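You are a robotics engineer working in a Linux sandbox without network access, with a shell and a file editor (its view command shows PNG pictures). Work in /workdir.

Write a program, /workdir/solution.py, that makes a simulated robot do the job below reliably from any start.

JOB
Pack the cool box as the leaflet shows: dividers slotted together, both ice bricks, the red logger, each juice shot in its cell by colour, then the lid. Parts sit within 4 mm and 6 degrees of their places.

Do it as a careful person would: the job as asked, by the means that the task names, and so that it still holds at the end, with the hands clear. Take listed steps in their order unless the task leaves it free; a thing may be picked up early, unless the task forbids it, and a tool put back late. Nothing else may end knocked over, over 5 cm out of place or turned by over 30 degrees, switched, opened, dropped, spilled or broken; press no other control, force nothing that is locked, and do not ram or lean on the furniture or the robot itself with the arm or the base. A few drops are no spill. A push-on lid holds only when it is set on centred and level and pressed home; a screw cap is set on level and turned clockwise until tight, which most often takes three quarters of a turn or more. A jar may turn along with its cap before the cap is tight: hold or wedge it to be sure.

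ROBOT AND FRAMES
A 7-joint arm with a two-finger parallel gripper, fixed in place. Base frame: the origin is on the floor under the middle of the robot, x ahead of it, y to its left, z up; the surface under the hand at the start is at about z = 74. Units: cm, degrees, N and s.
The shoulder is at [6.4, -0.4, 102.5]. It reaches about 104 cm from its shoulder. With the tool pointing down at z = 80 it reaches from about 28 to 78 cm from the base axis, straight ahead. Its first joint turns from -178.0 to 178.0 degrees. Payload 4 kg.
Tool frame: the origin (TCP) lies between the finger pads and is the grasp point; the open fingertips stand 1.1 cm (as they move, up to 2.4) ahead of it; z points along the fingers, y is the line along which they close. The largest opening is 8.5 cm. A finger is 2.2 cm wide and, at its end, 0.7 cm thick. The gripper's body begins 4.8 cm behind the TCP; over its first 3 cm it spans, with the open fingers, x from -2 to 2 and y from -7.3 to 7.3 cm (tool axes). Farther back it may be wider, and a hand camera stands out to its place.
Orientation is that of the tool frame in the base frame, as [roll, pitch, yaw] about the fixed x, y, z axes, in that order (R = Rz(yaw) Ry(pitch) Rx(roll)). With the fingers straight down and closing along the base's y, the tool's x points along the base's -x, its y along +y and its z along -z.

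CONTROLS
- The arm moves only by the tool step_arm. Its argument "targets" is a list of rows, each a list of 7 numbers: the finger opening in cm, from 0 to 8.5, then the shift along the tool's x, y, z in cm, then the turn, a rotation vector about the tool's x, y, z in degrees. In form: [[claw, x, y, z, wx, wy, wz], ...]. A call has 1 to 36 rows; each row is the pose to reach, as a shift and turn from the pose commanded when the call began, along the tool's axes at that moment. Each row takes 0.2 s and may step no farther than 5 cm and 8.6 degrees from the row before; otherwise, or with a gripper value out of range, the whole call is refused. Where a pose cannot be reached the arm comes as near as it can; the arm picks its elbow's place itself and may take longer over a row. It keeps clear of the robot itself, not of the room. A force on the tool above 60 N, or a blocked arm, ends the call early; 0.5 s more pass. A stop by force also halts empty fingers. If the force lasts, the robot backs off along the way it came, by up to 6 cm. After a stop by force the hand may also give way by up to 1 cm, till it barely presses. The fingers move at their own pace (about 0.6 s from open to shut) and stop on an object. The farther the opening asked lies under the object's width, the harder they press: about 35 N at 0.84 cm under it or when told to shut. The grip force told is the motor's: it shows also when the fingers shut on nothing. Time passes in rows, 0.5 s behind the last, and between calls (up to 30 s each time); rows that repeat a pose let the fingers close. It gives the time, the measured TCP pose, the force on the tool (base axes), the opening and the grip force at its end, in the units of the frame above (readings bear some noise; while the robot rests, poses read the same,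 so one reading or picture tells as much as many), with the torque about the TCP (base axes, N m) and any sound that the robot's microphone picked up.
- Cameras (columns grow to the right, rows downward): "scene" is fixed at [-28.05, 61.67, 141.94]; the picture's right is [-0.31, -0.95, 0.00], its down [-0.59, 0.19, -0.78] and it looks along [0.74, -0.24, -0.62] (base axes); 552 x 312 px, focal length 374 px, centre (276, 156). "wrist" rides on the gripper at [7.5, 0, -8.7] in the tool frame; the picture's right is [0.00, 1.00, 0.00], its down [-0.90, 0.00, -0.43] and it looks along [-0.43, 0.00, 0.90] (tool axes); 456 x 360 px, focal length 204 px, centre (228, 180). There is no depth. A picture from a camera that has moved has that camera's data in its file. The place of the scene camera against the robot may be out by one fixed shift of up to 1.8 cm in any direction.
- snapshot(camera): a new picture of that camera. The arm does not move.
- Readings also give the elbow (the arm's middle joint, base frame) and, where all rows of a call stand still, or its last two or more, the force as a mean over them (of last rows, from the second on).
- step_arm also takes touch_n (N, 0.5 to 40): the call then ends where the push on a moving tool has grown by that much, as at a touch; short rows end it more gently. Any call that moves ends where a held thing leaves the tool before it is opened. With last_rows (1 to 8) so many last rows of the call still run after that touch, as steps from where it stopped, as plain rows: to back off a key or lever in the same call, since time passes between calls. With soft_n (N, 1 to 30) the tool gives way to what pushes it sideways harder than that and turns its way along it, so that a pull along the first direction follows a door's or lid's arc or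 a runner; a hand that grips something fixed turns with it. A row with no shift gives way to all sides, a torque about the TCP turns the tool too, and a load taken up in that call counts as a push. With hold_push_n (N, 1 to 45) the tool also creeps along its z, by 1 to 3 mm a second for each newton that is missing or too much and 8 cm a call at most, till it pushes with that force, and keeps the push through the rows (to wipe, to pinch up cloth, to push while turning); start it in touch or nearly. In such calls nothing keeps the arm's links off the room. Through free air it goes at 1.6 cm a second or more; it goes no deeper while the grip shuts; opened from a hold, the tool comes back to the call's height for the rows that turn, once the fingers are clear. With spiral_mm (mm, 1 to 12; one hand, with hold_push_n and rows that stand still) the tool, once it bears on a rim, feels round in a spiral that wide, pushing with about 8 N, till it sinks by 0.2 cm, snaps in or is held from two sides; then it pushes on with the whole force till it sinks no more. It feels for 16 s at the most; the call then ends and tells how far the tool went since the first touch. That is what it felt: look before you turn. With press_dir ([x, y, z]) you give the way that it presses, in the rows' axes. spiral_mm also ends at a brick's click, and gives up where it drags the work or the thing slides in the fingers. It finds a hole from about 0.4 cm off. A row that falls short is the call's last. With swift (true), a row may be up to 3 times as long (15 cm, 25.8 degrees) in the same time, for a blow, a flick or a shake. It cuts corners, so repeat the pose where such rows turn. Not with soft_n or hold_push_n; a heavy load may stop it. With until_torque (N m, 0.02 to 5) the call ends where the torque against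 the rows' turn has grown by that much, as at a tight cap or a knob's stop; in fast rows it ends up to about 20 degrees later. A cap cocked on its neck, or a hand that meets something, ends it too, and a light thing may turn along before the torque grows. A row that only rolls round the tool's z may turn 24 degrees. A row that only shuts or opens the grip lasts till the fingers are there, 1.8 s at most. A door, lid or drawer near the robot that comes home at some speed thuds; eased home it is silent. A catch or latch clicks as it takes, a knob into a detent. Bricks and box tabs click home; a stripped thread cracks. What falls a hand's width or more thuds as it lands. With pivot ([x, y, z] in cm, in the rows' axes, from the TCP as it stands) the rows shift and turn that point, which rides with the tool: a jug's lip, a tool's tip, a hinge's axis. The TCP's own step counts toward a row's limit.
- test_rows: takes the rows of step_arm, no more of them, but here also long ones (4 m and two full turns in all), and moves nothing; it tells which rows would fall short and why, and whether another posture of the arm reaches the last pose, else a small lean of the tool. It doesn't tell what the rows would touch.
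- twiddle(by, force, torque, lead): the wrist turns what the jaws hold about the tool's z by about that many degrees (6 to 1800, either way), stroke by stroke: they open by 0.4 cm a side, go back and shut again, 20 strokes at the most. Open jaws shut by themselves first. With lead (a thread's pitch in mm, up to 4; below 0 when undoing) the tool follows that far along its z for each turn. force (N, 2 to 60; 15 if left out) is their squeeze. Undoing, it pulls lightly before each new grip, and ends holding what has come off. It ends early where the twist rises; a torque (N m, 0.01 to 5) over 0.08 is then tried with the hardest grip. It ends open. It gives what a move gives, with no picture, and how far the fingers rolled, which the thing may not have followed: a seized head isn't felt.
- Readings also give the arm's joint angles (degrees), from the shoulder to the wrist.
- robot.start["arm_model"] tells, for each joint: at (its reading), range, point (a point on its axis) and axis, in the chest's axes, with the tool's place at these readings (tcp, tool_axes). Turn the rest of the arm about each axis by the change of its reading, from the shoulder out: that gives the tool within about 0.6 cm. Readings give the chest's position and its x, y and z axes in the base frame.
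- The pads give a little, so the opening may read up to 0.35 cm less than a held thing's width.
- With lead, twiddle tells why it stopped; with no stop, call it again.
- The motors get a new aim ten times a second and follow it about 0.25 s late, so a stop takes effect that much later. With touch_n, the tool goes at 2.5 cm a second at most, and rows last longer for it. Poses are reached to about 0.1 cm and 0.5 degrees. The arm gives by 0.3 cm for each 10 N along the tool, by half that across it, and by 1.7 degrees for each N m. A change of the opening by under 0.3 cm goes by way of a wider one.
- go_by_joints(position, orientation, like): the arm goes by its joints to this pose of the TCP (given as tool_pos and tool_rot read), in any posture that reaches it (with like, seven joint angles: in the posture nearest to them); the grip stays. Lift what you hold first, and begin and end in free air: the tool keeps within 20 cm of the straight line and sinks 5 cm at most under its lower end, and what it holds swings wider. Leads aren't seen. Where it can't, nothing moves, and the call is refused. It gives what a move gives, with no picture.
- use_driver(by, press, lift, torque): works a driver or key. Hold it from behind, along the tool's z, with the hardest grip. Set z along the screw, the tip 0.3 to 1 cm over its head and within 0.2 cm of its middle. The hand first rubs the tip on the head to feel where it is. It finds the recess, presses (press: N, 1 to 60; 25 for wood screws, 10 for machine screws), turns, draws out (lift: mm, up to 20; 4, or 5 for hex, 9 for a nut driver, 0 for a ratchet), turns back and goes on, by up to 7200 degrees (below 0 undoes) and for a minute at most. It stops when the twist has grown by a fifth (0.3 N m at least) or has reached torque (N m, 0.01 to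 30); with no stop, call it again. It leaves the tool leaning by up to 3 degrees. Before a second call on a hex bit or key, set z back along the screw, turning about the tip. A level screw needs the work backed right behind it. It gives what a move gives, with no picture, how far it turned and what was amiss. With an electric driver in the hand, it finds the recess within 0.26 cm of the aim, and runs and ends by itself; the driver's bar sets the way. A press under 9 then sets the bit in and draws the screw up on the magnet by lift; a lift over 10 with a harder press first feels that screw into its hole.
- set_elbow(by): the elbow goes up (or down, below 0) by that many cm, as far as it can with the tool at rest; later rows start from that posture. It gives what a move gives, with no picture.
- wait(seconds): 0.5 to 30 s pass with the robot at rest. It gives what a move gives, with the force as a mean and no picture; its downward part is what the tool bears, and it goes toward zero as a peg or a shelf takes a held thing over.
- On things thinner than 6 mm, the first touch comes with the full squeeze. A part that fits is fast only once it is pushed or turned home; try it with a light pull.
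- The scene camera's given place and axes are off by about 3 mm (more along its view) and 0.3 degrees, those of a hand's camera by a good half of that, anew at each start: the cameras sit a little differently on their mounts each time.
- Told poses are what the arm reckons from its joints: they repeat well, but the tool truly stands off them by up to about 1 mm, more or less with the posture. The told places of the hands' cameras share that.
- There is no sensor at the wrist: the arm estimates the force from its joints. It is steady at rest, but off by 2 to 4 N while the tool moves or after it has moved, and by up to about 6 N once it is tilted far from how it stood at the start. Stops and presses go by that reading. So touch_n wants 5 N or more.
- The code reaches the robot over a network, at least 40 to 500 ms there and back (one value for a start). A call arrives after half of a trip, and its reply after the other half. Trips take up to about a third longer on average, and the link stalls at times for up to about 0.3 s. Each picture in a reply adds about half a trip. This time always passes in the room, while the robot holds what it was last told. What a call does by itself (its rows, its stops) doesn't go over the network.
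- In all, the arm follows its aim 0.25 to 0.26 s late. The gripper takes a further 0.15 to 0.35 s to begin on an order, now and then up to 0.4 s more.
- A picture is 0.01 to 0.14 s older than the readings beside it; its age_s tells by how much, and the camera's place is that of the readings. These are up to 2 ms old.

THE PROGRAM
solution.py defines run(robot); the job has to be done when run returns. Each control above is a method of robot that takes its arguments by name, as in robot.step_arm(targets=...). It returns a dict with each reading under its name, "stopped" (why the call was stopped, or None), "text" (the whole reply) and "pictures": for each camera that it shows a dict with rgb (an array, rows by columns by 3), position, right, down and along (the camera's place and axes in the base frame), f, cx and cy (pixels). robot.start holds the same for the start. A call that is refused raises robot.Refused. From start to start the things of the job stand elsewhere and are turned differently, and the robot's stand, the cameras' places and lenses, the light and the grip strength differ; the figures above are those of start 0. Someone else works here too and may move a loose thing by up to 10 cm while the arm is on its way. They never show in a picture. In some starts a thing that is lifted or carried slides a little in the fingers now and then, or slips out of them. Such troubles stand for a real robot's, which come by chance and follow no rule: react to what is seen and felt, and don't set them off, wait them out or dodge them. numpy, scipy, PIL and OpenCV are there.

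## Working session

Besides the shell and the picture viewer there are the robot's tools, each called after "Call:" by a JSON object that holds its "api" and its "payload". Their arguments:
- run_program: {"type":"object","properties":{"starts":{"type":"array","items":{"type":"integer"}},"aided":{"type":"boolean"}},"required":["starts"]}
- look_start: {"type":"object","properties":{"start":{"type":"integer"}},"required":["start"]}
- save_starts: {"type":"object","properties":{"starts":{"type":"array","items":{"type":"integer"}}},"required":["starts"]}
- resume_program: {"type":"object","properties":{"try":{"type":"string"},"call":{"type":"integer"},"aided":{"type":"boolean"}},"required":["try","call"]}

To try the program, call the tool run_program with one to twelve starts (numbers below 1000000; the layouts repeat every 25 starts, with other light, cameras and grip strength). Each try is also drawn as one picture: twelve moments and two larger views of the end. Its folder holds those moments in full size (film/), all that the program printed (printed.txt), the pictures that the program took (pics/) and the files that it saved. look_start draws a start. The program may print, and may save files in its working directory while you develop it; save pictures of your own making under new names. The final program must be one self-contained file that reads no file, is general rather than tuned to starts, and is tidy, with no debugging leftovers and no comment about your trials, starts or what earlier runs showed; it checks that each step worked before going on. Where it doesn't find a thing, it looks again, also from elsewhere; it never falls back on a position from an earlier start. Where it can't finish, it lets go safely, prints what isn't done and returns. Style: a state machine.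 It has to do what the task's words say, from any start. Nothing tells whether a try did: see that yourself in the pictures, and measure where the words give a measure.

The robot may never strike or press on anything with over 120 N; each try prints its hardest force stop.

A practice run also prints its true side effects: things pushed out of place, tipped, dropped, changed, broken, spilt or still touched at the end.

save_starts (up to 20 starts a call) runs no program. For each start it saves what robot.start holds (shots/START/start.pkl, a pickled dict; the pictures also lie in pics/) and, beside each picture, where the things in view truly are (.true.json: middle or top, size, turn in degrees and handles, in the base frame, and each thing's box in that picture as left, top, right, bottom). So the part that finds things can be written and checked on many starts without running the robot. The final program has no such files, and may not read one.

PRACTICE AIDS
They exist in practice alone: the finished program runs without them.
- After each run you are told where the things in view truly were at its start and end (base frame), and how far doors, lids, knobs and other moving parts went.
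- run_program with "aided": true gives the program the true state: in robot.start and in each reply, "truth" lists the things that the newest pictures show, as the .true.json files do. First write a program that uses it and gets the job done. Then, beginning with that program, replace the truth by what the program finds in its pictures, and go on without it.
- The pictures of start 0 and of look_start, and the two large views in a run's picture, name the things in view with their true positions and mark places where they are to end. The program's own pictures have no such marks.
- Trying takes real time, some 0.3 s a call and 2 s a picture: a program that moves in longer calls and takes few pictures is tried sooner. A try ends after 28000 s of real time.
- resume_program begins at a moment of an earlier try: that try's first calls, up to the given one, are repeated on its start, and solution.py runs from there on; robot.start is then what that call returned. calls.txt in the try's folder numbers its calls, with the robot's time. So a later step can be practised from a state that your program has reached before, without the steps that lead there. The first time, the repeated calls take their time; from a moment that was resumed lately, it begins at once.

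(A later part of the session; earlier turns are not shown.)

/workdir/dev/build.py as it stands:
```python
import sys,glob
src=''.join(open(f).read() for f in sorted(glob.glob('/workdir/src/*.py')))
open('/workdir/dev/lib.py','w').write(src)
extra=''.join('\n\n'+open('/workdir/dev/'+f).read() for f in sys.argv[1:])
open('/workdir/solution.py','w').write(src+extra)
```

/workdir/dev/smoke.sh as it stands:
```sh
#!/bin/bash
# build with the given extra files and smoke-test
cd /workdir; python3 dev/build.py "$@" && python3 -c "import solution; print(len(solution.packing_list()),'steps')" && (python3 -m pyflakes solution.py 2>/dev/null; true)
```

```bash
cd /workdir && cat src/e_fit.py src/f_plan.py
```

```text
# ------------------------------------------------------------------ fitting outlines

def small_move(numbers):
    return shift(*numbers[:3]) @ turn(*numbers[3:6])


def solve(residuals, start, spreads, noise, scale):
    """Robust least squares; each number is drawn toward zero according to its spread."""
    numbers, spreads = np.array(start, float), np.array(spreads, float)
    for _ in range(4):
        errors = residuals(numbers)
        slopes = np.array([residuals(numbers + 1e-4 * step) - errors for step in np.eye(len(numbers))]).T / 1e-4
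        weights = 1 / (1 + (errors / scale) ** 2) / noise ** 2
        numbers -= np.linalg.solve(slopes.T @ (slopes * weights[:, None]) + np.diag(spreads ** -2),
                                   slopes.T @ (errors * weights) + numbers / spreads ** 2)
    return numbers


def contour_points(view, slab, pose):
    """Points along a slab's outline in its own frame, and the normals in the picture toward its brighter side."""
    pixels = view.project(apply(pose, slab.corners))
    order = cv2.convexHull(pixels.astype(np.float32), returnPoints=False).ravel()
    points, normals = [], []
    for a, b in zip(order, np.roll(order, -1)):
        run = pixels[b] - pixels[a]
        count = int(min(np.linalg.norm(run) / 3.0 + 0.7, 120))
        parts = (np.arange(count)[:, None] + 0.5) / max(count, 1)
        points.append(slab.corners[a] + parts * (slab.corners[b] - slab.corners[a]))
        normals.append(np.tile(unit(run[::-1] * [-1, 1]) * slab.sign, (count, 1)))
    return np.concatenate(points), np.concatenate(normals)


def find_edges(image, pixels, normals, reach, least=0.04):
    """Where, along each normal, the image rises most steeply, and whether it clearly does."""
    steps = np.arange(-reach - 1.0, reach + 1.01, 0.25)
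    aside = normals[:, None, None, ::-1] * [-1, 1] * np.array([-1.0, 0.0, 1.0])[:, None]
    spots = pixels[:, None, None] + normals[:, None, None] * steps[:, None, None] + aside
    profile = sample(image, spots, cv2.INTER_CUBIC).mean(axis=2)
    rise, steps = profile[:, 6:] - profile[:, :-6], steps[3:-3]
    peak = np.zeros(rise.shape, bool)
    peak[:, 1:-1] = (rise[:, 1:-1] >= rise[:, :-2]) & (rise[:, 1:-1] > rise[:, 2:]) & (rise[:, 1:-1] > least)
    k = np.clip(np.argmax(peak * rise * (1 - 0.4 * (steps / (reach + 1)) ** 2), axis=1), 1, len(steps) - 2)
    before, at, after = (rise[np.arange(len(k)), k + d] for d in (-1, 0, 1))
    offset = steps[k] + np.clip(0.125 * (before - after) / (before - 2 * at + after - 1e-9), -0.25, 0.25)
    return pixels + normals * offset[:, None], peak.any(axis=1)


class Matches:
    """Points of a model with the edges that a picture shows near them."""

    def __init__(self, view, image, points, normals, pose, reach, masked=True):
        pixels = view.project(apply(pose, points))
        edges, good = find_edges(image, pixels, normals, reach)
        clear = view.sees(apply(pose, points)) if masked else np.ones(len(points), bool)
        good &= clear & (sample(view.clear, edges) > 0.99 if masked else True)
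        self.view, self.sought = view, int(clear.sum())
        self.points, self.normals, self.edges = points[good], normals[good], edges[good]

    def errors(self, pose, camera=None):
        return ((self.view.project(apply(pose, self.points), camera) - self.edges) * self.normals).sum(axis=1)


def match_contours(view, image, contours, pose, reach):
    points, normals = map(np.concatenate, zip(*(contour_points(view, slab, pose) for slab in contours)))
    return Matches(view, image, points, normals, pose, reach)


def fit(views, thing, spreads, frame=None, reaches=(4.0, 2.5, 1.5, 1.5), contours=None):
    """The thing, moved till its outlines lie on the edges in the pictures; its score is the share that do.

    spreads: how far it may shift along, and turn about, the axes of the frame (its own if none is given).
    """
    frame = thing.pose if frame is None else frame
    within = inverse(frame) @ thing.pose
    images = [blur(view.channel(thing.kind.colour), 0.6) for view in views]
    numbers = np.zeros(6)

    def errors(numbers):
        return np.concatenate([match.errors(frame @ small_move(numbers) @ within) for match in matches])

    for reach in reaches:
        matches = [match_contours(view, image, contours or thing.kind.contours, frame @ small_move(numbers) @ within, reach)
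                   for view, image in zip(views, images)]
        count = sum(len(match.points) for match in matches)
        numbers = solve(errors, numbers, np.maximum(spreads, 1e-4), 0.25 * math.sqrt(1 + count / 20), max(0.4, reach / 3))
    share = (np.abs(errors(numbers)) < 0.8).sum() / max(12, sum(match.sought for match in matches))
    return Thing(thing.kind, frame @ small_move(numbers) @ within, share)


def calibrate(lens, views, box=None):
    """Finds how the camera truly sits from where it shows the open fingers and, if given, the box's rim."""
    edges = np.concatenate([HAND_EDGES, (HAND_EDGES * [1, -1, 1])[:, ::-1]])
    points = np.linspace(edges[:, 0], edges[:, 1], 7, axis=1).reshape(-1, 3)
    runs = np.repeat(edges[:, 1] - edges[:, 0], 7, axis=0)
    dark = [np.minimum(blur(view.rgb.max(axis=2), 0.6), 255) / 255 for view in views]
    white = [blur(view.channel(WHITE), 0.6) for view in views]
    numbers = np.r_[lens.error[:3, 3], rotation_vector(lens.error), 0, 0, 0]

    def placed(numbers):
        return box.pose @ upright(numbers[6], numbers[7], 0.0, numbers[8])

    def errors(numbers):
        error = small_move(numbers)
        return np.concatenate([match.errors(match.view.tool, match.view.told @ error) for match in fingers]
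                              + [match.errors(placed(numbers), match.view.told @ error) for match in rims])

    for reach in (3.0, 2.0, 1.5, 1.5) if box else (14.0, 8.0, 4.0, 3.0, 2.0):
        fingers, rims = [], []
        for view, image in zip(views, dark):
            run = view.project(apply(view.tool, points + 0.01 * runs)) - view.project(apply(view.tool, points))
            match = Matches(view, image, points, unit(run[:, ::-1] * [1, -1]), view.tool, reach, masked=False)
            inside = sample(image, match.edges - 2.5 * match.normals) < 0.35 if len(match.edges) else []
            match.points, match.normals, match.edges = match.points[inside], match.normals[inside], match.edges[inside]
            fingers.append(match)
        if box:
            rims = [match_contours(view, image, BOX.contours, placed(numbers), reach) for view, image in zip(views, white)]
        numbers = solve(errors, numbers, [0.1, 0.1, 0.16, 0.2, 0.2, 0.2, 1.0, 1.0, 3.0], 2.0, max(0.3, reach / 4))
        lens.error = small_move(numbers)
    return box and Thing(BOX, placed(numbers), box.score)


# ------------------------------------------------------------------ the packing list

@dataclass(frozen=True, eq=False)
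class Step:
    """One part of the job: how the thing is held, and the way into its place. Places are in the box's frame."""
    kind: Kind
    place: np.ndarray
    width: float       # of the thing between the fingers
    opening: float     # with which the fingers come down on it
    loose: float       # and with which they let go
    grasps: list       # (cost, pose of the tool in the thing's frame)
    route: tuple       # (x, y, z) of the thing from its place, from over the rim down
    gate: float        # the height of the narrowest passage, about which the thing may lean
    nudges: tuple      # (x, y, yaw) by which it is tried again where it catches
    play: tuple        # how far it may shift and turn in the fingers
    seated: float = 1.0  # from this height over its place it settles by itself
    limits: tuple = (0.35, 0.45)  # how far beside, and how far over, its place it may be seen


def grasps(width, depth, yaws, tilts, offsets=((0.0, 0.0),), best_tilt=0.0):
    return [(0.04 * abs(tilt - best_tilt) + 0.1 * math.hypot(x, y),
             shift(x, y, -depth) @ tool_down([0, 0, 0], yaw, tilt) @ shift(z=-tip_ahead(width)))
            for x, y in offsets for yaw in yaws for tilt in tilts]


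def on_floor(kind, x, y, yaw=0.0):
    return upright(x, y, FLOOR + kind.height - RIM, yaw)


def around(x, y, yaw):
    """Small offsets to all sides, the least first."""
    ring = [offset for sign in (1, -1) for offset in ((sign * x, 0, 0), (0, sign * y, 0), (0, 0, sign * yaw)) if any(offset)]
    return ((0, 0, 0), (0, 0, 0), *ring, *(tuple(2 * value for value in offset) for offset in ring))


def packing_list():
    over = RIM - FLOOR + 2.0
    steps = [Step(LONG_CARD, on_floor(LONG_CARD, MIDDLE, 0.0), 0.3, 2.0, 1.2,
                  grasps(0.3, 2.2, (0, 180), range(0, 26, 5), best_tilt=10),
                  ((-0.6, 0, over), (-0.6, 0, 8.6), (0.15, 0, 7.4), (0.1, 0, 4.8), (0.1, 0, 0)), 4.0, around(0, 0.12, 0.7),
                  (0.2, 0.04, 0.7, 0.3, 0.0, 0.3))]
    for x in (MIDDLE, MIDDLE + PITCH, MIDDLE - PITCH):
        steps.append(Step(SHORT_CARD, on_floor(SHORT_CARD, x, 0.0, 90.0), 0.3, 2.0, 1.2,
                          grasps(0.3, 1.8, (0, 180), range(0, 16, 5), ((2.2, 0), (-2.2, 0))),
                          ((0, 0, over), (0, 0, 7.0), (0, 0, 0)), 5.9, around(0.2, 0.2, 0), (0.3, 0.03, 0.0, 0.2, 0.0, 0.2), 2.3))
    for side in (1, -1):
        inward = -0.3 * side
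        steps.append(Step(BRICK, on_floor(BRICK, MIDDLE, 5.88 * side), 1.7, 3.4, 3.6,
                          grasps(1.7, 1.2, (90, -90), range(-5, 21, 5), ((0, -0.35 * side),)),
                          ((0, inward, over), (0, inward, 8.0), (0, inward / 2, 6.5), (0, 0, 2.8), (0, 0, 0)), 2.0,
                          around(0.25, 0.15, 1.0), (0.1, 0.04, 0.5, 0.4, 2.0, 3.0)))
    steps.append(Step(LOGGER, on_floor(LOGGER, -9.1, 0.0, 90.0), 3.4, 4.8, 4.2,
                      grasps(3.4, 1.5, (90, -90), range(-10, 21, 5), ((0, -0.6),)),
                      ((0.5, 0, over), (0.5, 0, 8.0), (0, 0, 6.7), (0, 0, 0)), 5.9, around(0.15, 0.2, 0),
                      (0.1, 0.04, 0.5, 0.4, 1.0, 0.4)))
    rows = {2.25: (PURPLE, ORANGE, ORANGE, PURPLE), -2.25: (ORANGE, GREEN, GREEN, ORANGE)}
    for y, colours in rows.items():
        for x, colour in zip((-6.6, -PITCH / 2, PITCH / 2, 6.6), colours):
            across = [(cost + 0.5, pose) for cost, pose in grasps(2.72, 1.7, (0, 180), range(0, 26, 5), best_tilt=10)]
            along = grasps(2.72, 1.7, (90, -90), range(0, 26, 5), best_tilt=10) if abs(x) < PITCH else []
            steps.append(Step(SHOTS[colour], on_floor(SHOTS[colour], MIDDLE + x, y), 2.72, 4.4, 3.4, across + along,
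                              ((-0.03 * x, 0, over), (-0.03 * x, 0, 9.0), (0, 0, 7.0), (0, 0, 0)), 6.2, around(0.15, 0.15, 0),
                              (0.04, 0.03, 0.5, 0.3, 0.5, 0.0)))
    steps.append(Step(LID, shift(z=3.55), 2.4, 4.4, 3.8,
                      grasps(2.4, 1.5, (0, 180), range(0, 46, 5), ((0, 0), (1.5, 0), (-1.5, 0), (3, 0), (-3, 0)), best_tilt=10),
                      ((0, 13.0, 3.5), (0, 0, 3.5), (0, 0, 1.6), (0, 0, 0)), 0.0, around(0.2, 0.2, 1.0),
                      (0.3, 0.1, 0.3, 1.0, 3.0, 0.5), 0.27, (0.35, 0.27)))
    return steps


def strain(arm, pose):
    """How badly a pose of the tool suits the arm."""
    roll = abs(arm.roll(pose))
    return (max(0.0, arm.stretch(pose) - REACH + 0.3) + np.interp(roll, (0, 130, 160, 180), (0.0, 0.3, 5.0, 40.0))
            + max(0.0, 25.0 - arm.posture(pose)[5]))


def crowding(pose, opening, things, room):
    """By how much the hand comes nearer to the things than it should."""
    points = apply(pose, hand_points(opening))
    near = [thing for thing in things if np.linalg.norm(thing.place - pose[:3, 3]) < 30.0]
    return max(0.0, room - min((thing.distance(points).min() for thing in near), default=room))


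def choose_grasp(arm, step, thing, box, others):
    """The turn of the thing's frame and the grasp that suit the arm best at both ends and leave the hand room."""
    place = box.pose @ step.place
    options = []
    for cost, grasp in step.grasps:
        cost += strain(arm, place @ grasp) + 0.3 * strain(arm, place @ shift(z=step.route[0][2]) @ grasp)
        cost += 20.0 * crowding(place @ grasp, step.loose, [box], 0.3)
        for yaw in range(0, 360, 15 if thing.kind.round else 180):
            pick = thing.pose @ turn(z=yaw) @ grasp
            options.append((cost + strain(arm, pick) + 0.3 * strain(arm, shift(z=8.0) @ pick), yaw, grasp))
    best = (math.inf,)
    for cost, yaw, grasp in sorted(options, key=lambda option: option[0]):
        if cost >= best[0]:
            break
        cost += 10.0 * crowding(thing.pose @ turn(z=yaw) @ grasp, step.opening, [box, *others], 0.6)
        best = min(best, (cost, yaw, grasp), key=lambda option: option[0])
    return best[1:]
```

```bash
cd /workdir && cat src/g_job.py
```

```text
# ------------------------------------------------------------------ the state machine

CLEAR = TABLE + 18.5        # the empty hand travels with its TCP this high
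CARRIED = TABLE + 14.6      # and a carried thing with its lowest corner this high
LIKELY, SURE = 0.25, 0.33   # the least score of a search that is worth a closer look, and that is believed
TRIES = 8                   # so many setbacks are borne in one step


class State(enum.Enum):
    SURVEY = enum.auto()
    CHOOSE = enum.auto()
    LOCATE = enum.auto()
    AIM = enum.auto()
    PICK = enum.auto()
    CARRY = enum.auto()
    ALIGN = enum.auto()
    INSERT = enum.auto()
    LEVEL = enum.auto()
    RELEASE = enum.auto()
    CHECK = enum.auto()
    RESEAT = enum.auto()
    PUT_BACK = enum.auto()
    FINISH = enum.auto()
    END = enum.auto()


def raised(pose, height):
    return shift(z=max(0.0, height - pose[2, 3])) @ pose


def facing_pocket(views, box):
    """The box's frame, turned so that the logger's dark pocket lies at -x."""
    def brightness(pose, x, z):
        points = apply(pose, [[(x, y, z - RIM) for y in np.linspace(-1.2, 1.2, 5)]])
        return sum(np.log(sample(view.rgb.mean(axis=2), view.project(points)) + 5).mean() for view in views)

    poses = box.pose, box.pose @ turn(z=180.0)
    return Thing(BOX, max(poses, key=lambda pose: brightness(pose, -7.8, 7.5) - brightness(pose, -8.8, 6.6)), box.score)


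class Packer:
    """Each state is the method of its name; it returns the state that comes next."""

    def __init__(self, robot):
        self.robot, self.arm, self.lens = robot, Arm(robot), Lens()
        self.steps = packing_list()
        self.box = None
        self.things = []        # what stands outside the box
        self.thing = None       # the one in work, as it stood
        self.overhead = None    # the latest view of it from above
        self.planned = None     # the tool's pose in that thing's frame, as chosen
        self.grasp = None       # and as measured
        self.tries = 0          # setbacks in this step
        self.catches = 0        # how often the held thing caught on its way in

    def run(self):
        state = State.SURVEY
        while state is not State.END:
            state = self.enter(state)

    def enter(self, state):
        try:
            return getattr(self, state.name.lower())()
        except self.robot.Refused as refusal:
            print("A call was refused:", refusal)
            if state is State.FINISH:
                return State.END
            self.tries += 1
            return State.FINISH if self.tries > TRIES + 1 else State.PUT_BACK if self.holds() else State.SURVEY

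    def again(self, state):
        """Counts a setback. Returns the given state while tries are left, and the way out after that."""
        self.tries += 1
        if self.tries <= TRIES:
            return state
        return State.PUT_BACK if self.holds() else State.FINISH

    def seek(self):
        """The state in which to look for a thing that the fingers missed or lost."""
        x, y, _ = np.abs(apply(inverse(self.box.pose), self.arm.pose[:3, 3]))
        return self.again(State.CHECK if x < BOX.size[0] / 2 and y < BOX.size[1] / 2 else State.LOCATE)

    @property
    def step(self):
        return self.steps[0]

    def wanted(self, kind):
        return sum(step.kind is kind for step in self.steps)

    # ---- moving and looking

    def travel(self, pose, opening):
        """Takes the empty hand up, across and down to a pose."""
        arm = self.arm
        if arm.aim[2, 3] < CLEAR - 0.5:
            arm.move(raised(arm.aim, CLEAR))
        over = arm.lean(raised(pose, CLEAR))
        if arm.cramped():
            arm.unwind(raised(over, CLEAR + 10.0))
        return arm.follow(arm.way(arm.aim, over) + arm.way(over, pose), opening)

    def snap(self):
        picture = self.robot.snapshot(camera="wrist")["pictures"]["wrist"]
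        return View(self.lens, picture, self.arm.pose, self.arm.width)

    def look_from(self, x, y, height=28.5, roll=0.0, tilt=20.0):
        place = np.array([x, y, TABLE + height])
        pose = tool_down(place, heading(place - self.arm.shoulder) + roll, tilt) @ shift(*-CAMERA_AT)
        self.travel(self.arm.lean(pose, place), OPEN)
        return self.snap()

    def ahead(self, bearing, distance):
        return apply(upright(*self.arm.shoulder, bearing), [distance, 0.0, 0.0])

    def scan(self, views, middle, spread):
        """Adds views from high up, by their bearings, till they cover this fan. Each new try looks from other places."""
        now = heading(self.arm.aim[:3, 3] - self.arm.shoulder)
        bearings = [bearing for bearing in range(-132 + 12 * (self.tries % 2 == 0), 133, 24)
                    if abs(bearing - middle) <= spread and bearing not in views]
        for bearing in sorted(bearings, reverse=now > middle):
            x, y, _ = self.ahead(bearing, (47.0, 56.0, 40.0)[self.tries % 3])
            views[bearing] = self.look_from(x, y, 50.0, tilt=CAMERA_TILT)

    def follow_box(self, views):
        """Measures the box anew, also if it was moved. Returns whether it was seen."""
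        box = fit(views, self.box, [0.4, 0.4, 0, 0, 0, 1.5], reaches=(7.0, 4.0, 2.5, 1.5, 1.5))
        if box.score < 0.75:
            yaw = yaw_of(box.pose)
            found = search(views, BOX, self.box.place, 14.0, 0.25, (yaw - 60.0, yaw + 60.0))
            box = max([box] + [fit(views, other, [0.4, 0.4, 0, 0, 0, 1.5]) for other in found], key=lambda box: box.score)
        if box.score > 0.55:
            self.box = box
        return box.score > 0.55

    def note(self, views, kind, centre, span, cell, least):
        """Replaces what was known of the things of a kind within a square."""
        self.things = [thing for thing in self.things
                       if thing.kind is not kind or np.abs(thing.place - centre)[:2].max() > span - 3.0]
        avoid = [self.box] + [thing for thing in self.things if thing.kind is LONG_CARD and kind is SHORT_CARD]
        found = [thing for thing in search(views, kind, centre, span, cell, most=self.wanted(kind), avoid=avoid)
                 if thing.score > least * (1.5 if kind is LID else 1.0)]
        self.things = [thing for thing in self.things if thing.kind is not kind or not any(map(thing.overlaps, found))] + found
        return found

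    def find_packed(self, diagonal):
        """The thing of this step as it is seen in the box from the two ends of a diagonal, or None."""
        step = self.step
        spots = apply(self.box.pose, [step.place[:3, 3] / 2 + [4.5 * side, 4.5 * side * diagonal, 0.0] for side in (1, -1)])
        views = [self.look_from(x, y, 35.0 if step.kind is LID else 31.0) for x, y, _ in spots]
        if step.kind is not LID:
            self.follow_box(views)
        place = self.box.pose @ step.place
        yaw, span = yaw_of(place), 3.0 if step.kind is LID else 1.0
        found = [thing for rise in (0.0, 0.8, 1.6, 3.0, 4.5, 6.0)
                 for thing in search(views, step.kind, place[:3, 3], span, 0.12, (yaw - 9.0, yaw + 9.0), place[2, 3] + rise)]
        best = max(found, key=lambda thing: thing.score, default=None)
        if not best or best.score < SURE:
            return None
        if step.kind.round:
            best.pose = upright(*best.place, yaw)
        return fit(views, best, [0.3, 0.3, 0.5, 0, 0, 0.0 if step.kind.round else 3.0], reaches=(2.5, 1.5, 1.5))

    # ---- carrying

    def holds(self):
        return self.arm.opening == 0.0 and abs(self.arm.width - self.step.width) < (0.2 if self.step.width < 1.0 else 0.45)

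    @property
    def held(self):
        """The pose of the thing in the fingers."""
        return self.arm.pose @ inverse(self.grasp)

    @property
    def route(self):
        """The step's route; the lid's begins beside the box, on the side from which it comes."""
        side = math.copysign(1.0, apply(inverse(self.box.pose), self.thing.place)[1]) if self.step.kind is LID else 1.0
        return np.array(self.step.route) * [1.0, side, 1.0]

    def tool_for(self, pose, pivot_height=0.0):
        """The tool's pose that brings the held thing to a pose, leaning it if the arm needs that."""
        return self.arm.lean(pose @ self.grasp, apply(pose, [0.0, 0.0, pivot_height - self.step.kind.height]))

    def over_all(self, tool):
        """The tool's pose, lifted till the held thing clears everything."""
        for _ in range(3):
            tool = self.arm.lean(tool)
            lowest = apply(tool @ inverse(self.grasp), self.step.kind.corners)[:, 2].min()
            tool = shift(z=max(0.0, CARRIED - lowest)) @ tool
        return tool

    def bring(self, tool):
        """Lifts the held thing straight up, and takes it across and down to where the tool has this pose."""
        arm = self.arm
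        start = arm.aim @ inverse(self.grasp)
        rise = max(0.0, CARRIED + self.step.kind.height - start[2, 3])
        lift = [self.tool_for(shift(z=z) @ start) for z in (0.4, 1.2, *np.arange(2.5, 30.0, 2.5)) if z < rise]
        lift.append(self.tool_for(shift(z=rise) @ start))
        across = [self.over_all(pose) for pose in arm.line(lift[-1], self.over_all(tool), 3.0)]
        return arm.follow(lift + across + arm.way(across[-1], tool))

    def set_on(self, pose, force):
        """Lowers the held thing slowly onto what is under it at about this pose."""
        heights = np.arange(self.held[2, 3] - pose[2, 3], -1.5, -0.33)
        self.arm.follow([self.tool_for(shift(z=z) @ pose) for z in heights], touch_n=force)

    def on_route(self, offset):
        """The tool's pose that holds the thing at this offset from its place."""
        x, y, yaw = self.step.nudges[self.catches]
        pose = self.box.pose @ shift(x, y) @ shift(*offset) @ self.step.place @ turn(z=yaw)
        return self.tool_for(pose, max(0.0, self.step.gate - offset[2]))

    def height_left(self):
        return self.held[2, 3] - (self.box.pose @ self.step.place)[2, 3]

    def measure_grasp(self, view):
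        """Finds how the thing lies in the fingers."""
        kind = self.step.kind
        thing = Thing(kind, self.held)
        frame = thing.pose @ upright(*apply(self.grasp, pads(view.opening)), swing_and_yaw(self.grasp)[1])
        spreads, contours = np.array(self.step.play), kind.contours + kind.held
        near = fit([view], thing, spreads, frame, contours=contours)
        far = fit([view], thing, 2 * spreads, frame, (16.0, 10.0, 6.0, 4.0, 2.5, 1.5, 1.5), contours)
        best = far if far.score > near.score + 0.15 else near
        if best.score > 0.4:
            self.grasp = inverse(best.pose) @ view.tool

    def sees_box(self, view):
        """Measures the box past the held thing."""
        view.hide(apply(self.held, self.step.kind.corners), 4)
        return self.follow_box([view])

    def let_go(self):
        arm = self.arm
        up = (arm.aim @ inverse(self.grasp))[:3, 2]
        arm.grip(self.step.loose)
        arm.move(shift(*up * 3.5) @ arm.aim, step=1.2)

    # ---- the states

    def survey(self):
        """Finds the box and all that is still to be packed."""
        views = {}
        bearing = heading((self.box.place if self.box else self.arm.aim[:3, 3]) - self.arm.shoulder)
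        for spread in (36.0, 60.0, 96.0):
            self.scan(views, bearing, spread)
            if not self.box:
                self.lens.balance(views.values())
                calibrate(self.lens, list(views.values()))
            boxes = search(list(views.values()), BOX, self.ahead(bearing, 20.0), 75.0, 0.4)
            if boxes and boxes[0].score > 0.45:
                break
        else:
            return self.again(State.SURVEY)
        box = boxes[0]
        self.scan(views, heading(box.place - self.arm.shoulder), 58.0 if self.tries < 2 else 76.0)
        views = list(views.values())
        close = [self.look_from(*box.place[:2], 32.0, roll) for roll in ((0.0,) if self.box else (75.0, 0.0, -75.0))]
        box = fit(close, box, [0.5, 0.5, 0, 0, 0, 2.0], reaches=(7.0, 4.0, 2.5, 1.5))
        if not self.box:
            self.box = facing_pocket(close, calibrate(self.lens, views + close, box))
        else:
            self.box = Thing(BOX, box.pose @ turn(z=180.0 * (gap(box.pose, self.box.pose)[1] > 90.0)), box.score)
        self.things = []
        for kind in dict.fromkeys(step.kind for step in self.steps):
            self.note(views, kind, self.box.place, 55.0, 0.25, LIKELY)
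        return State.CHOOSE

    def choose(self):
        """Takes up the next step of the leaflet, with the thing that was seen best."""
        if not self.steps:
            return State.FINISH
        things = [thing for thing in self.things if thing.kind is self.step.kind]
        if not things:
            return self.again(State.SURVEY)
        self.thing = max(things, key=lambda thing: thing.score)
        return State.LOCATE

    def locate(self):
        """Looks at the thing from straight above, following it if it was moved."""
        for _ in range(3):
            expected = self.thing.place
            self.overhead = self.look_from(*expected[:2])
            found = self.note([self.overhead], self.step.kind, expected, 14.0, 0.16, SURE)
            if not found:
                break
            self.thing = min(found, key=lambda thing: np.linalg.norm(thing.place - expected))
            if np.linalg.norm(self.thing.place - expected) < 2.5:
                return State.AIM
        return self.again(State.SURVEY)

    def aim(self):
        """Brings the hand over the thing and measures it from there."""
        self.things.remove(self.thing)
        yaw, self.planned = choose_grasp(self.arm, self.step, self.thing, self.box, self.things)
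        thing = Thing(self.step.kind, self.thing.pose @ turn(z=yaw))
        self.travel(self.arm.lean(raised(shift(z=5.0) @ thing.pose @ self.planned, TABLE + RIM + 3.5)), OPEN)
        view = self.snap()
        spreads = [0.5, 0.5, thing.kind.foot[1], 0, 0, 0.0 if thing.kind.round else 4.0]
        self.thing = fit([self.overhead, view], thing, spreads, reaches=(7.0, 4.0, 2.5, 1.5, 1.5))
        if fit([view], self.thing, [0.05, 0.05, 0, 0, 0, 0.3], reaches=(1.5,)).score < 0.25:
            return self.again(State.LOCATE)
        self.arm.grip(self.step.opening)
        return State.PICK

    def pick(self):
        """Goes down round the thing, feeling for anything in the way, and grips it."""
        arm, opening = self.arm, self.arm.opening
        tips = [0.0, 0.0, tip_ahead(self.step.width)]
        target = self.thing.pose @ self.planned
        target = arm.lean(target, apply(target, tips))
        near = shift(z=1.0 - apply(self.planned, tips)[2]) @ target
        if arm.follow(arm.way(arm.aim, near, 1.0), touch_n=12.0):
            trim = 0.7 * (apply(near, tips) - apply(arm.pose, tips))
            arm.follow(arm.way(arm.aim, shift(*trim) @ target, 0.45), touch_n=9.0)
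        if gap(arm.pose, target)[0] < 0.6:
            arm.grip(0.0)
        if not self.holds():
            arm.grip(opening)
            return self.seek()
        miss = inverse(self.thing.pose @ self.planned) @ arm.pose
        x, _, z = apply(miss, tips) - tips
        self.grasp = self.planned @ shift(x, 0.0, z) @ turn_about(tips, [0.0, rotation_vector(miss)[1], 0.0])
        self.catches = 0
        return State.CARRY

    def carry(self):
        """Takes the thing to the beginning of its route."""
        arrived = self.bring(self.on_route(self.route[0]))
        if not self.holds():
            return self.seek()
        return State.ALIGN if arrived else self.again(State.CARRY)

    def align(self):
        """Measures the thing in the fingers and the box under it in one picture."""
        view, before = self.snap(), self.box
        self.measure_grasp(view)
        if not self.sees_box(view):
            self.arm.move(shift(z=15.0) @ self.arm.aim)
            return self.again(State.CARRY) if self.sees_box(self.snap()) else State.PUT_BACK
        return self.again(State.CARRY) if gap(before.pose, self.box.pose)[0] > 1.5 else State.INSERT

    def insert(self):
        """Lowers the thing gently along its route; where it catches, it goes back up for another try."""
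        arm, step, route = self.arm, self.step, self.route
        bottom = apply(inverse(self.grasp), [0.0, 0.0, -step.kind.height])
        arm.move(self.on_route(route[0]))
        for start, end in zip(route, route[1:]):
            trim = np.clip(apply(arm.aim, bottom) - apply(arm.pose, bottom), -0.2, 0.2) * [0.7, 0.7, 0.0]
            offsets = np.linspace(start, end, math.ceil(np.linalg.norm(end - start) / 0.33) + 1)[1:]
            if not arm.follow([shift(*trim) @ self.on_route(offset) for offset in offsets], touch_n=7.5):
                break
        left = self.height_left()
        if self.holds() and left < step.seated:
            return State.RELEASE
        if self.holds():
            arm.follow([self.on_route(offset) for offset in route[::-1] if offset[2] > min(left + 0.3, route[0, 2] - 0.1)])
        if not self.holds():
            return self.seek()
        if self.catches + 1 == len(step.nudges):
            return State.PUT_BACK
        self.catches += 1
        return State.LEVEL if step.kind.colour is CARD else State.ALIGN

    def level(self):
        """Presses a divider's edge on the rim, which sets it square: the camera sees it edge on and can't tell its slant."""
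        arm, step = self.arm, self.step
        wall = apply(step.place, [0.0, 1.0, 0.0]) - step.place[:3, 3]
        rests = [self.box.pose @ upright(*(side * wall * WALLS)[:2], step.kind.height, yaw_of(step.place)) for side in (1, -1)]
        rest = min(rests, key=lambda pose: strain(arm, pose @ self.grasp))
        arm.move(shift(z=3.0) @ arm.aim)
        arm.move(self.tool_for(shift(z=4.0) @ rest))
        self.set_on(rest, 12.0)
        tool = arm.press(10.0)
        held = tool @ inverse(self.grasp)
        held = held @ turn_about(apply(self.grasp, pads(step.width)), [0.0, math.degrees(math.asin(held[2, 0])), 0.0])
        sunk = apply(held, [0.0, 0.0, -step.kind.height])[2] - self.box.place[2]
        if abs(sunk) < 2.0:
            self.grasp = inverse(held @ shift(z=-sunk)) @ tool
        return State.CARRY

    def release(self):
        if self.step.kind is LID:
            self.arm.press(20.0)
        self.let_go()
        return State.CHECK

    def check(self):
        """Looks whether the thing sits in its place."""
        thing = self.find_packed(1.0) or self.find_packed(-1.0)
        if not thing:
            return self.again(State.SURVEY)
        self.thing = thing
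        miss = inverse(self.box.pose @ self.step.place) @ thing.pose
        beside, over = np.array(self.step.limits) * (1.0 if self.tries < 2 else 1.25)
        if math.hypot(*miss[:2, 3]) > beside or miss[2, 3] > over or abs(yaw_of(miss)) > 5.0:
            return self.again(State.RESEAT)
        self.steps.pop(0)
        self.tries = 0
        return State.CHOOSE

    def reseat(self):
        """Brings the hand over a thing that sits badly in the box, to take it out and set it in anew."""
        self.travel(self.arm.lean(raised(shift(z=5.0) @ self.thing.pose @ self.planned, TABLE + RIM + 3.5)), self.step.loose)
        return State.PICK

    def put_back(self):
        """Sets the held thing down where it stood."""
        self.bring(self.over_all(self.tool_for(self.thing.pose)))
        self.set_on(self.thing.pose, 7.5)
        self.let_go()
        return self.again(State.SURVEY)

    def finish(self):
        """Tells how the job stands and takes the hand clear."""
        if self.steps:
            print("Not done:", ", ".join(step.kind.name for step in self.steps))
        else:
            print("The cool box is packed and shut.")
        self.arm.move(raised(self.arm.aim, TABLE + 32.0))
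        return State.END


def run(robot):
    Packer(robot).run()
```

```bash
cd /workdir; cat dev/log.py; cat dev/u.py; cat dev/inj1.py dev/inj2.py; ls runs; ls dev
```

```text
# ---- dev logging
import pickle,time,traceback,os
np.set_printoptions(precision=2,suppress=True,linewidth=200)
_NAMES={'cool box':BOX,'lid':LID,'long':LONG_CARD,'short':SHORT_CARD,'brick':BRICK,'logger':LOGGER,'orange':SHOTS[ORANGE],'green':SHOTS[GREEN],'purple':SHOTS[PURPLE]}
def _kind(n):
    for k,v in _NAMES.items():
        if k in n: return v
def _pack(t): return t and (t.kind.name,t.pose,t.score)
def _unpack(t): return t and Thing(_kind(t[0]),t[1],t[2])
RESUME=None; STOP=16
def inject(p,state,k,S): return state
def run(robot):
    log=open('log.txt','w'); recs=[]; cps=[]; S=dict(n=0,truth=[],state='',known=[])
    def P(*x): print(*x,file=log,flush=True)
    def both(*x): P(*x); print(*x)
    old=RESUME and pickle.load(open(f'/workdir/runs/{RESUME[0]}/data.pkl','rb'))
    class Spy:
        start={**old['start'],**robot.start} if old else robot.start; Refused=robot.Refused
        def __getattr__(self,name):
            def call(**k):
                S['n']+=1; r=getattr(robot,name)(**k)
                if name=='snapshot':
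                    S['truth']=r.get('truth',[]); a=p.arm
                    recs.append(dict(call=S['n'],name=S['state'],step=16-len(p.steps),pic={k:v for k,v in r['pictures']['wrist'].items() if k!='rgb'},pose=a.pose,aim=a.aim,width=a.width,truth=S['truth'],grasp=p.grasp,box=p.box and p.box.pose,thing=p.thing and p.thing.pose,error=p.lens.error,white=p.lens.white))
                else:
                    S['t']=r['t']; S['last']={k:v for k,v in r.items() if k not in('pictures','truth')}
                    if r['stopped'] or r.get('sound') or np.linalg.norm(r['force'])>12:
                        P('    call',S['n'],(r['stopped'] or '')[:60],np.array(r['force']),r['grip_width'],r.get('sound') or '')
                    S['fmax']=max(S.get('fmax',0),np.linalg.norm(r['force']))
                extra=set(r)-{'stopped','text','t','tool_pos','tool_rot','force','ft_torque','grip_width','finger_force','joint angles','elbow','chest position','chest axes','truth','pictures','mean force',"joints allow a turn about the tool's z of"}
                extra={k for k in extra if not k.startswith('stopped')}
                if extra and name!='snapshot': P('    extra',S['n'],{k:r[k] for k in extra}); notes.append(f'X{S["n"]}:'+str(sorted(extra))[2:14])
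                return r
            return call
    def vs_truth(t,frame=None):
        c=apply(t.pose,[0,0,-t.kind.height/2]); T=[u for u in S['truth'] if _kind(u['name']) is t.kind]
        if not T: return ''
        u=min(T,key=lambda u:np.linalg.norm(c-u['centre'])); R=(t.pose if frame is None else frame)[:3,:3]
        return f"err{R.T@(c-u['centre'])} yaw{0 if t.kind.round else wrap(yaw_of(t.pose)-u['yaw'],180):.1f} tilt{tilt_of(t.pose):.1f}/{u['tilt']}"
    g=globals(); fit0,search0=g['fit'],g['search']
    def fit1(views,thing,*a,**k):
        r=fit0(views,thing,*a,**k); d=inverse(thing.pose)@r.pose
        P(f'      fit {r.kind.name[:9]} {r.score:.2f} d{d[:3,3]}{rotation_vector(d)}',vs_truth(r)); return r
    def search1(views,kind,*a,**k):
        r=search0(views,kind,*a,**k); P(f'      search {kind.name[:9]}',*[f'{t.score:.2f}{t.place[:2]}' for t in r]); return r
    g['fit'],g['search']=fit1,search1
    hl=Packer.height_left
    def hl1(self): S['left']=hl(self); return S['left']
    Packer.height_left=hl1
    notes=[]; state=State.SURVEY; t0=time.time()
    if old:
        c=[c for c in old['cps'] if c['call']==RESUME[1]][-1]; Spy.start={**Spy.start,**c['last']}
    p=Packer(Spy())
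    if old:
        state=State[c['state']]; p.steps=p.steps[c['step']:]; p.box,p.thing=_unpack(c['box']),_unpack(c['thing']); p.things=[p.thing if t is c['thing'] or np.array_equal(t[1],c['thing'][1]) else _unpack(t) for t in c['things']]
        p.planned,p.grasp,p.tries,p.catches,p.lens.error,p.lens.white,p.arm.aim,p.arm.opening=c['rest']; S['n']=c['call']
    try:
        while state is not State.END:
            st=p.steps[0] if p.steps else None; k=16-len(p.steps); n0=S['n']
            if k>STOP: break
            cps.append(dict(call=n0,state=state.name,step=k,box=_pack(p.box),thing=_pack(p.thing),things=[_pack(t) for t in p.things],last=S.get('last',{}),rest=(p.planned,p.grasp,p.tries,p.catches,p.lens.error,p.lens.white,p.arm.aim,p.arm.opening)))
            state=inject(p,state,k,S); S['state']=state.name.lower()
            P(f"{state.name} {k} {st.kind.name if st else ''} call {n0} t {S.get('t')}")
            exp=p.thing and p.thing.place
            new=p.enter(state)
            if state is State.LOCATE and new is State.AIM and np.linalg.norm(p.thing.place-exp)>1.5: notes.append(f'{k}:moved{np.linalg.norm(p.thing.place-exp):.0f}')
            if state in(State.AIM,State.RESEAT):
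                T=[u for u in S['truth'] if _kind(u['name']) is st.kind and np.linalg.norm((u['centre']-p.thing.place)[:2])<1.5]; S['true']=T and T[0]
            if state is State.PICK and S.get('true'): S['rel']=apply(inverse(p.arm.pose),S['true']['centre']); S['up']=p.arm.pose[2,:3].copy()
            elif state is State.PICK: S['rel']=None
            if state is State.ALIGN and S.get('rel') is not None:
                c=apply(p.arm.pose,S['rel']); T=[u for u in S['truth'] if _kind(u['name']) is st.kind and np.linalg.norm(u['centre']-c)<3]
                if T:
                    d=(p.arm.pose@turn(y=-tilt_of(p.grasp))@DOWN)[:3,:3].T@(T[0]['centre']-c); dt=T[0]['tilt']-math.degrees(math.acos(min(1,(p.arm.pose[:3,:3]@S['up'])[2]))); P('    slide',d,round(dt,1))
                    if np.linalg.norm(d)>.3 or abs(dt)>2.5: notes.append(f'{k}:slid{np.linalg.norm(d):.1f}/{dt:.0f}')
                    S['rel']=apply(inverse(p.arm.pose),T[0]['centre'])
            B=[u for u in S['truth'] if 'cool box' in u['name']]
            if B and p.box: B=upright(*B[0]['centre'][:2],85.4,yaw_of(p.box.pose)+wrap(B[0]['yaw']-yaw_of(p.box.pose),180))
            else: B=None
            if state is State.CHECK and k==14 and B is not None:
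                worst=[]
                for j,q in enumerate(packing_list()[:15]):
                    Q=B@q.place; c=apply(Q,[0,0,-q.kind.height/2]); T=[u for u in S['truth'] if _kind(u['name']) is q.kind and np.linalg.norm(u['centre']-c)<2]
                    if T:
                        d=B[:3,:3].T@(T[0]['centre']-c); a=0 if q.kind.round else wrap(T[0]['yaw']-yaw_of(Q),180); P('    final',j,d,round(a),T[0]['tilt']); worst.append((round(float(np.linalg.norm(d)),2),max(abs(round(a)),T[0]['tilt']),j))
                notes.append(f'final n{len(worst)} pos{max(worst)} ang{max(worst,key=lambda w:w[1])}')
            if state is State.PICK and new is State.CARRY: P('    width',p.arm.width,'tilt',round(tilt_of(p.grasp)),'roll',round(p.arm.roll(p.arm.pose)),'lean',round(tilt_of(p.held),1))
            if state is State.ALIGN: P('    held',vs_truth(Thing(st.kind,p.held),p.box.pose),'w',p.arm.width)
            if state is State.INSERT:
                P(f'    left {S["left"]:.2f}',p.arm.force,'lean',round(tilt_of(p.held),1))
                if new is not State.RELEASE: notes.append(f'{k}:catch{S["left"]:.1f}')
            if state is State.CHECK:
                m=inverse(p.box.pose@st.place)@p.thing.pose; P('    seen',k,m[:3,3],round(yaw_of(m),1))
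                if B is not None: P('    placed',vs_truth(Thing(st.kind,B@st.place),B))
            if S.get('lost') and S['truth'] and state in(State.LOCATE,State.CHECK):
                T=min([u for u in S['truth'] if _kind(u['name']) is st.kind] or [None],key=lambda u:u and np.linalg.norm(u['centre']-S['lost'][0])); notes.append(T and f"(now {np.linalg.norm((T['centre']-S['lost'][0])[:2]):.1f} off, tilt {T['tilt']})"); S['lost']=None
            if state is State.CARRY and not p.holds(): S['lost']=[p.thing.place]
            nxt={State.SURVEY:State.CHOOSE,State.LOCATE:State.AIM,State.AIM:State.PICK,State.PICK:State.CARRY,State.CARRY:State.ALIGN,State.ALIGN:State.INSERT,State.RELEASE:State.CHECK,State.CHECK:State.CHOOSE}
            if nxt.get(state,new) is not new or new in(State.SURVEY,State.PUT_BACK): notes.append(f'{k}:{state.name}>{new.name}@{S["n"]}')
            state=new
    except Exception:
        both(traceback.format_exc()[-700:])
    finally:
        both('notes',*notes,'| t',S.get('t'),'calls',S['n'],'fmax',round(S.get('fmax',0)))
        pickle.dump(dict(start={k:v for k,v in Spy.start.items() if k!='pictures'},recs=recs,cps=cps),open('data.pkl','wb'))
from lib import *
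from t2 import zoom,hull,grid
import pickle,glob,re,sys,time
np.set_printoptions(precision=2,suppress=True,linewidth=200)
NAMES={'cool box':BOX,'lid':LID,'long':LONG_CARD,'short':SHORT_CARD,'brick':BRICK,'logger':LOGGER,'orange':SHOTS[ORANGE],'green':SHOTS[GREEN],'purple':SHOTS[PURPLE]}
def kind_named(n):
    for k,v in NAMES.items():
        if k in n and 'leaf' not in n: return v
STEPS=packing_list()
class Run:
        s.path=path; s.name=path.split('/')[-1]; d=pickle.load(open(path+'/data.pkl','rb')); s.recs=d['recs']; s.start=d['start']
        s.files=sorted(glob.glob(path+'/pics/*_wrist.png'),key=lambda f:int(f.split('/')[-1].split('_')[0]))[1:]
        s.lens=Lens(); s.lens.error=s.recs[-1]['error']; s.lens.white=s.recs[-1]['white']
    def view(s,i):
        r=s.recs[i]; return View(s.lens,dict(r['pic'],rgb=cv2.imread(s.files[i])[:,:,::-1]),r['pose'],r['width'])
    def truth(s,i,kind,near):
        T=[u for u in s.recs[i]['truth'] if kind_named(u['name']) is kind and np.linalg.norm(np.subtract(u['centre'],near)[:2])<2]
        if T: u=T[0]; return Thing(kind,upright(*u['centre'][:2],u['centre'][2]+kind.height/2,u['yaw']),u['tilt'])
def runs(pat): return [Run(p) for p in sorted(glob.glob('/workdir/runs/'+pat)) if glob.glob(p+'/data.pkl')]
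import dataclasses
STOP=2
def inject(p,state,k,S):
    if state is State.CHOOSE and not S.get(('inj',k)):
        S['inj',k]=1; bad={0:(-.8,0,0),1:(0,.9,0),2:(.9,0,0)}[k]
        p.steps[0]=dataclasses.replace(p.step,nudges=(bad,)*(2 if k==0 else 1)+p.step.nudges)
    return state
RESUME=('021_start2',45)
def inject(p,state,k,S):
    arm,step=p.arm,p.step
    def show(txt):
        p.snap(); T=S['truth']; B=[u for u in T if 'cool box' in u['name']][0]; C=[u for u in T if 'long' in u['name']][0]
        print(txt,'est',apply(inverse(p.box.pose)@p.held,[0,0,-6.2]),'true',apply(inverse(p.box.pose),C['centre'])-[0,0,3.1],C['tilt'],'box',apply(inverse(p.box.pose),B['centre']),B['tilt'],B['yaw'],arm.force)
    rests = [p.box.pose @ upright(0,side*7.8, step.kind.height, 0) for side in (1, -1)]
    rest = min(rests, key=lambda pose: strain(arm, pose @ p.grasp))
    arm.move(shift(z=3.0) @ arm.aim); arm.move(p.tool_for(shift(z=3.0) @ rest))
    for z in (.5,.1,-.1,-.3,-.5,-.7,-.9,-.5,-.1,.5):
        arm.move(p.tool_for(shift(z=z)@rest),step=.4); arm.follow([arm.aim]*3); show(z)
    return State.FINISH
002_start1
004_start0
005_start0
008_start1
008_start14
008_start21
009_start10
009_start11
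009_start16
009_start18
009_start21
009_start24
009_start4
009_start7
010_start24
011_start14
011_start4
011_start7
012_start4
013_start4
014_start4
015_start4
016_start7
017_start10
017_start12
017_start14
017_start4
018_start0
018_start1
018_start12
018_start13
018_start2
018_start3
018_start5
018_start6
019_start0
019_start1
019_start12
019_start13
019_start2
019_start3
019_start5
019_start6
020_start1
021_start1
021_start2
022_start2
023_start1
023_start11
023_start12
023_start13
023_start15
023_start16
023_start17
023_start18
023_start19
023_start7
023_start8
023_start9
__pycache__
ba.pkl
base.py
build.py
cal.pkl
cal1.py
cal2.py
cal3.py
col.py
d1.py
ed.py
inj1.py
inj2.py
kin.py
lib.py
log.py
m1.py
m2.py
m3.py
m4.py
meas.py
mont.py
mt.py
p0.pkl
p1.py
p2.py
r1.py
r2.py
r3.py
r4.py
res.py
sh.py
smoke.sh
t1.py
t2.py
t3.py
t4.py
t5.py
t6.py
t7.py
t8.py
u.py
u1.py
u2.py
u3.py
u4.py
u5.py
u6.py
u7.py
u8.py
u9.py
x1.py
x2.py
x3.py
x4.py
```

```bash
cd /workdir/dev && cat u6.py && python3 u6.py '023*' 2>&1 | cut -c1-220 | head -70
```

```text
from u import *
for R in runs(sys.argv[1]):
    B=None
    for i,r in enumerate(R.recs):
        for u in r['truth']:
            if 'cool box' in u['name']: B=u
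        if r['step']==15 and r['name'] in('align',) or (r['step']==15 and r['name']=='check' and R.recs[i-1]['name']=='check'):
            L=[u for u in r['truth'] if 'lid' in u['name']][0]
            Bp=upright(*B['centre'],B['yaw'])
            print(R.name,r['call'],r['name'],'lid-box',apply(inverse(Bp),L['centre']),'yaw',wrap(L['yaw']-B['yaw'],180),'tilt',L['tilt'],'| boxest',apply(inverse(Bp),r['box'][:3,3])[:2],round(wrap(yaw_of(r['box'])-B['yaw'],180),1), 'inview',B in r['truth'],L['size'])
023_start1 358 align lid-box [ -0.19 -13.04  10.6 ] yaw 0.0 tilt 1 | boxest [-0.08  0.  ] -0.3 inview True [23.4, 17.2, 4.3]
023_start1 365 align lid-box [ -0.07 -13.2   10.6 ] yaw 0.0 tilt 0 | boxest [ 0.01 -0.13] -0.3 inview True [23.4, 17.2, 4.3]
023_start1 372 align lid-box [ -0.21 -13.18  10.6 ] yaw 0.0 tilt 1 | boxest [-0.03 -0.16] -0.3 inview True [23.4, 17.2, 4.3]
023_start1 388 check lid-box [ 0.06 -0.08  7.1 ] yaw 0.0 tilt 0 | boxest [ 0.06 -0.1 ] -0.3 inview True [23.4, 17.2, 4.3]
023_start11 360 align lid-box [-0.07 12.94 10.6 ] yaw 0.0 tilt 0 | boxest [ 0.07 -0.01] 0.3 inview True [23.4, 17.2, 4.3]
023_start11 376 check lid-box [-0.07  0.07  7.1 ] yaw 0.0 tilt 0 | boxest [0.07 0.11] 0.3 inview True [23.4, 17.2, 4.3]
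023_start12 365 align lid-box [-0.07 12.94 10.6 ] yaw 0.0 tilt 0 | boxest [-0.02  0.02] 0.1 inview True [23.4, 17.2, 4.3]
023_start12 381 check lid-box [-0.  -0.   7.1] yaw 0.0 tilt 0 | boxest [0.01 0.09] 0.0 inview True [23.4, 17.2, 4.3]
023_start13 386 align lid-box [ 0.04 12.88 10.5 ] yaw -1.0 tilt 3 | boxest [ 0.03 -0.02] -0.1 inview True [23.4, 17.2, 4.3]
023_start13 402 check lid-box [0.  0.  7.1] yaw 0.0 tilt 0 | boxest [-0.08  0.06] -0.1 inview True [23.4, 17.2, 4.3]
023_start15 361 align lid-box [-0.01 12.94 10.6 ] yaw 0.0 tilt 0 | boxest [ 0.01 -0.08] 0.0 inview True [23.4, 17.2, 4.3]
023_start15 368 align lid-box [ 0.13 13.09 10.6 ] yaw 0.0 tilt 1 | boxest [0.03 0.02] 0.0 inview True [23.4, 17.2, 4.3]
023_start15 384 check lid-box [-0.07 -0.07  7.1 ] yaw 0.0 tilt 0 | boxest [-0.07 -0.05] 0.0 inview True [23.4, 17.2, 4.3]
023_start16 358 align lid-box [ 0.11 12.88 10.6 ] yaw -2.0 tilt 3 | boxest [-0.05  0.1 ] 0.2 inview True [23.4, 17.2, 4.3]
023_start16 373 check lid-box [-0.07 -0.07  7.1 ] yaw 0.0 tilt 0 | boxest [-0.12  0.14] 0.2 inview True [23.4, 17.2, 4.3]
023_start17 375 align lid-box [ 0.07 13.09 10.7 ] yaw 0.0 tilt 0 | boxest [0.04 0.04] 0.1 inview True [23.4, 17.2, 4.3]
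023_start17 391 check lid-box [0.09 0.05 7.1 ] yaw 0.0 tilt 0 | boxest [-0.03  0.07] 0.3 inview True [23.4, 17.2, 4.3]
023_start18 358 align lid-box [  0.03 -13.02  10.7 ] yaw 1.0 tilt 0 | boxest [ 0.07 -0.06] 0.3 inview True [23.4, 17.2, 4.3]
023_start18 373 check lid-box [-0.    0.14  7.1 ] yaw 0.0 tilt 0 | boxest [0.06 0.07] 0.2 inview True [23.4, 17.2, 4.3]
023_start19 371 align lid-box [-0.04 13.09 10.6 ] yaw 0.0 tilt 0 | boxest [0.04 0.06] 0.3 inview True [23.4, 17.2, 4.3]
023_start19 386 check lid-box [-0.07  0.07  7.1 ] yaw 0.0 tilt 0 | boxest [-0.03  0.13] 0.5 inview True [23.4, 17.2, 4.3]
023_start7 361 align lid-box [ 0.09 12.88 10.7 ] yaw 0.0 tilt 0 | boxest [ 0.02 -0.05] -0.1 inview True [23.4, 17.2, 4.3]
023_start7 377 check lid-box [-0.06  0.08  7.1 ] yaw 0.0 tilt 0 | boxest [-0.13  0.08] 0.0 inview True [23.4, 17.2, 4.3]
023_start8 358 align lid-box [ 0.01 13.02 10.7 ] yaw 0.0 tilt 0 | boxest [-0.04 -0.01] 0.0 inview True [23.4, 17.2, 4.3]
023_start8 374 check lid-box [0.05 0.09 7.1 ] yaw 0.0 tilt 0 | boxest [-0.09  0.11] 0.3 inview True [23.4, 17.2, 4.3]
023_start9 371 align lid-box [ 0.07 12.98 10.6 ] yaw 0.0 tilt 0 | boxest [ 0.03 -0.  ] -0.2 inview True [23.4, 17.2, 4.3]
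023_start9 378 align lid-box [ 0.08 13.12 10.3 ] yaw 0.0 tilt 1 | boxest [0.04 0.12] -0.3 inview True [23.4, 17.2, 4.3]
023_start9 394 check lid-box [-0.06  0.08  7.1 ] yaw 0.0 tilt 0 | boxest [-0.02  0.06] -0.3 inview True [23.4, 17.2, 4.3]
```

```bash
cd /workdir && dev/smoke.sh log.py
```

```text
16 steps
```

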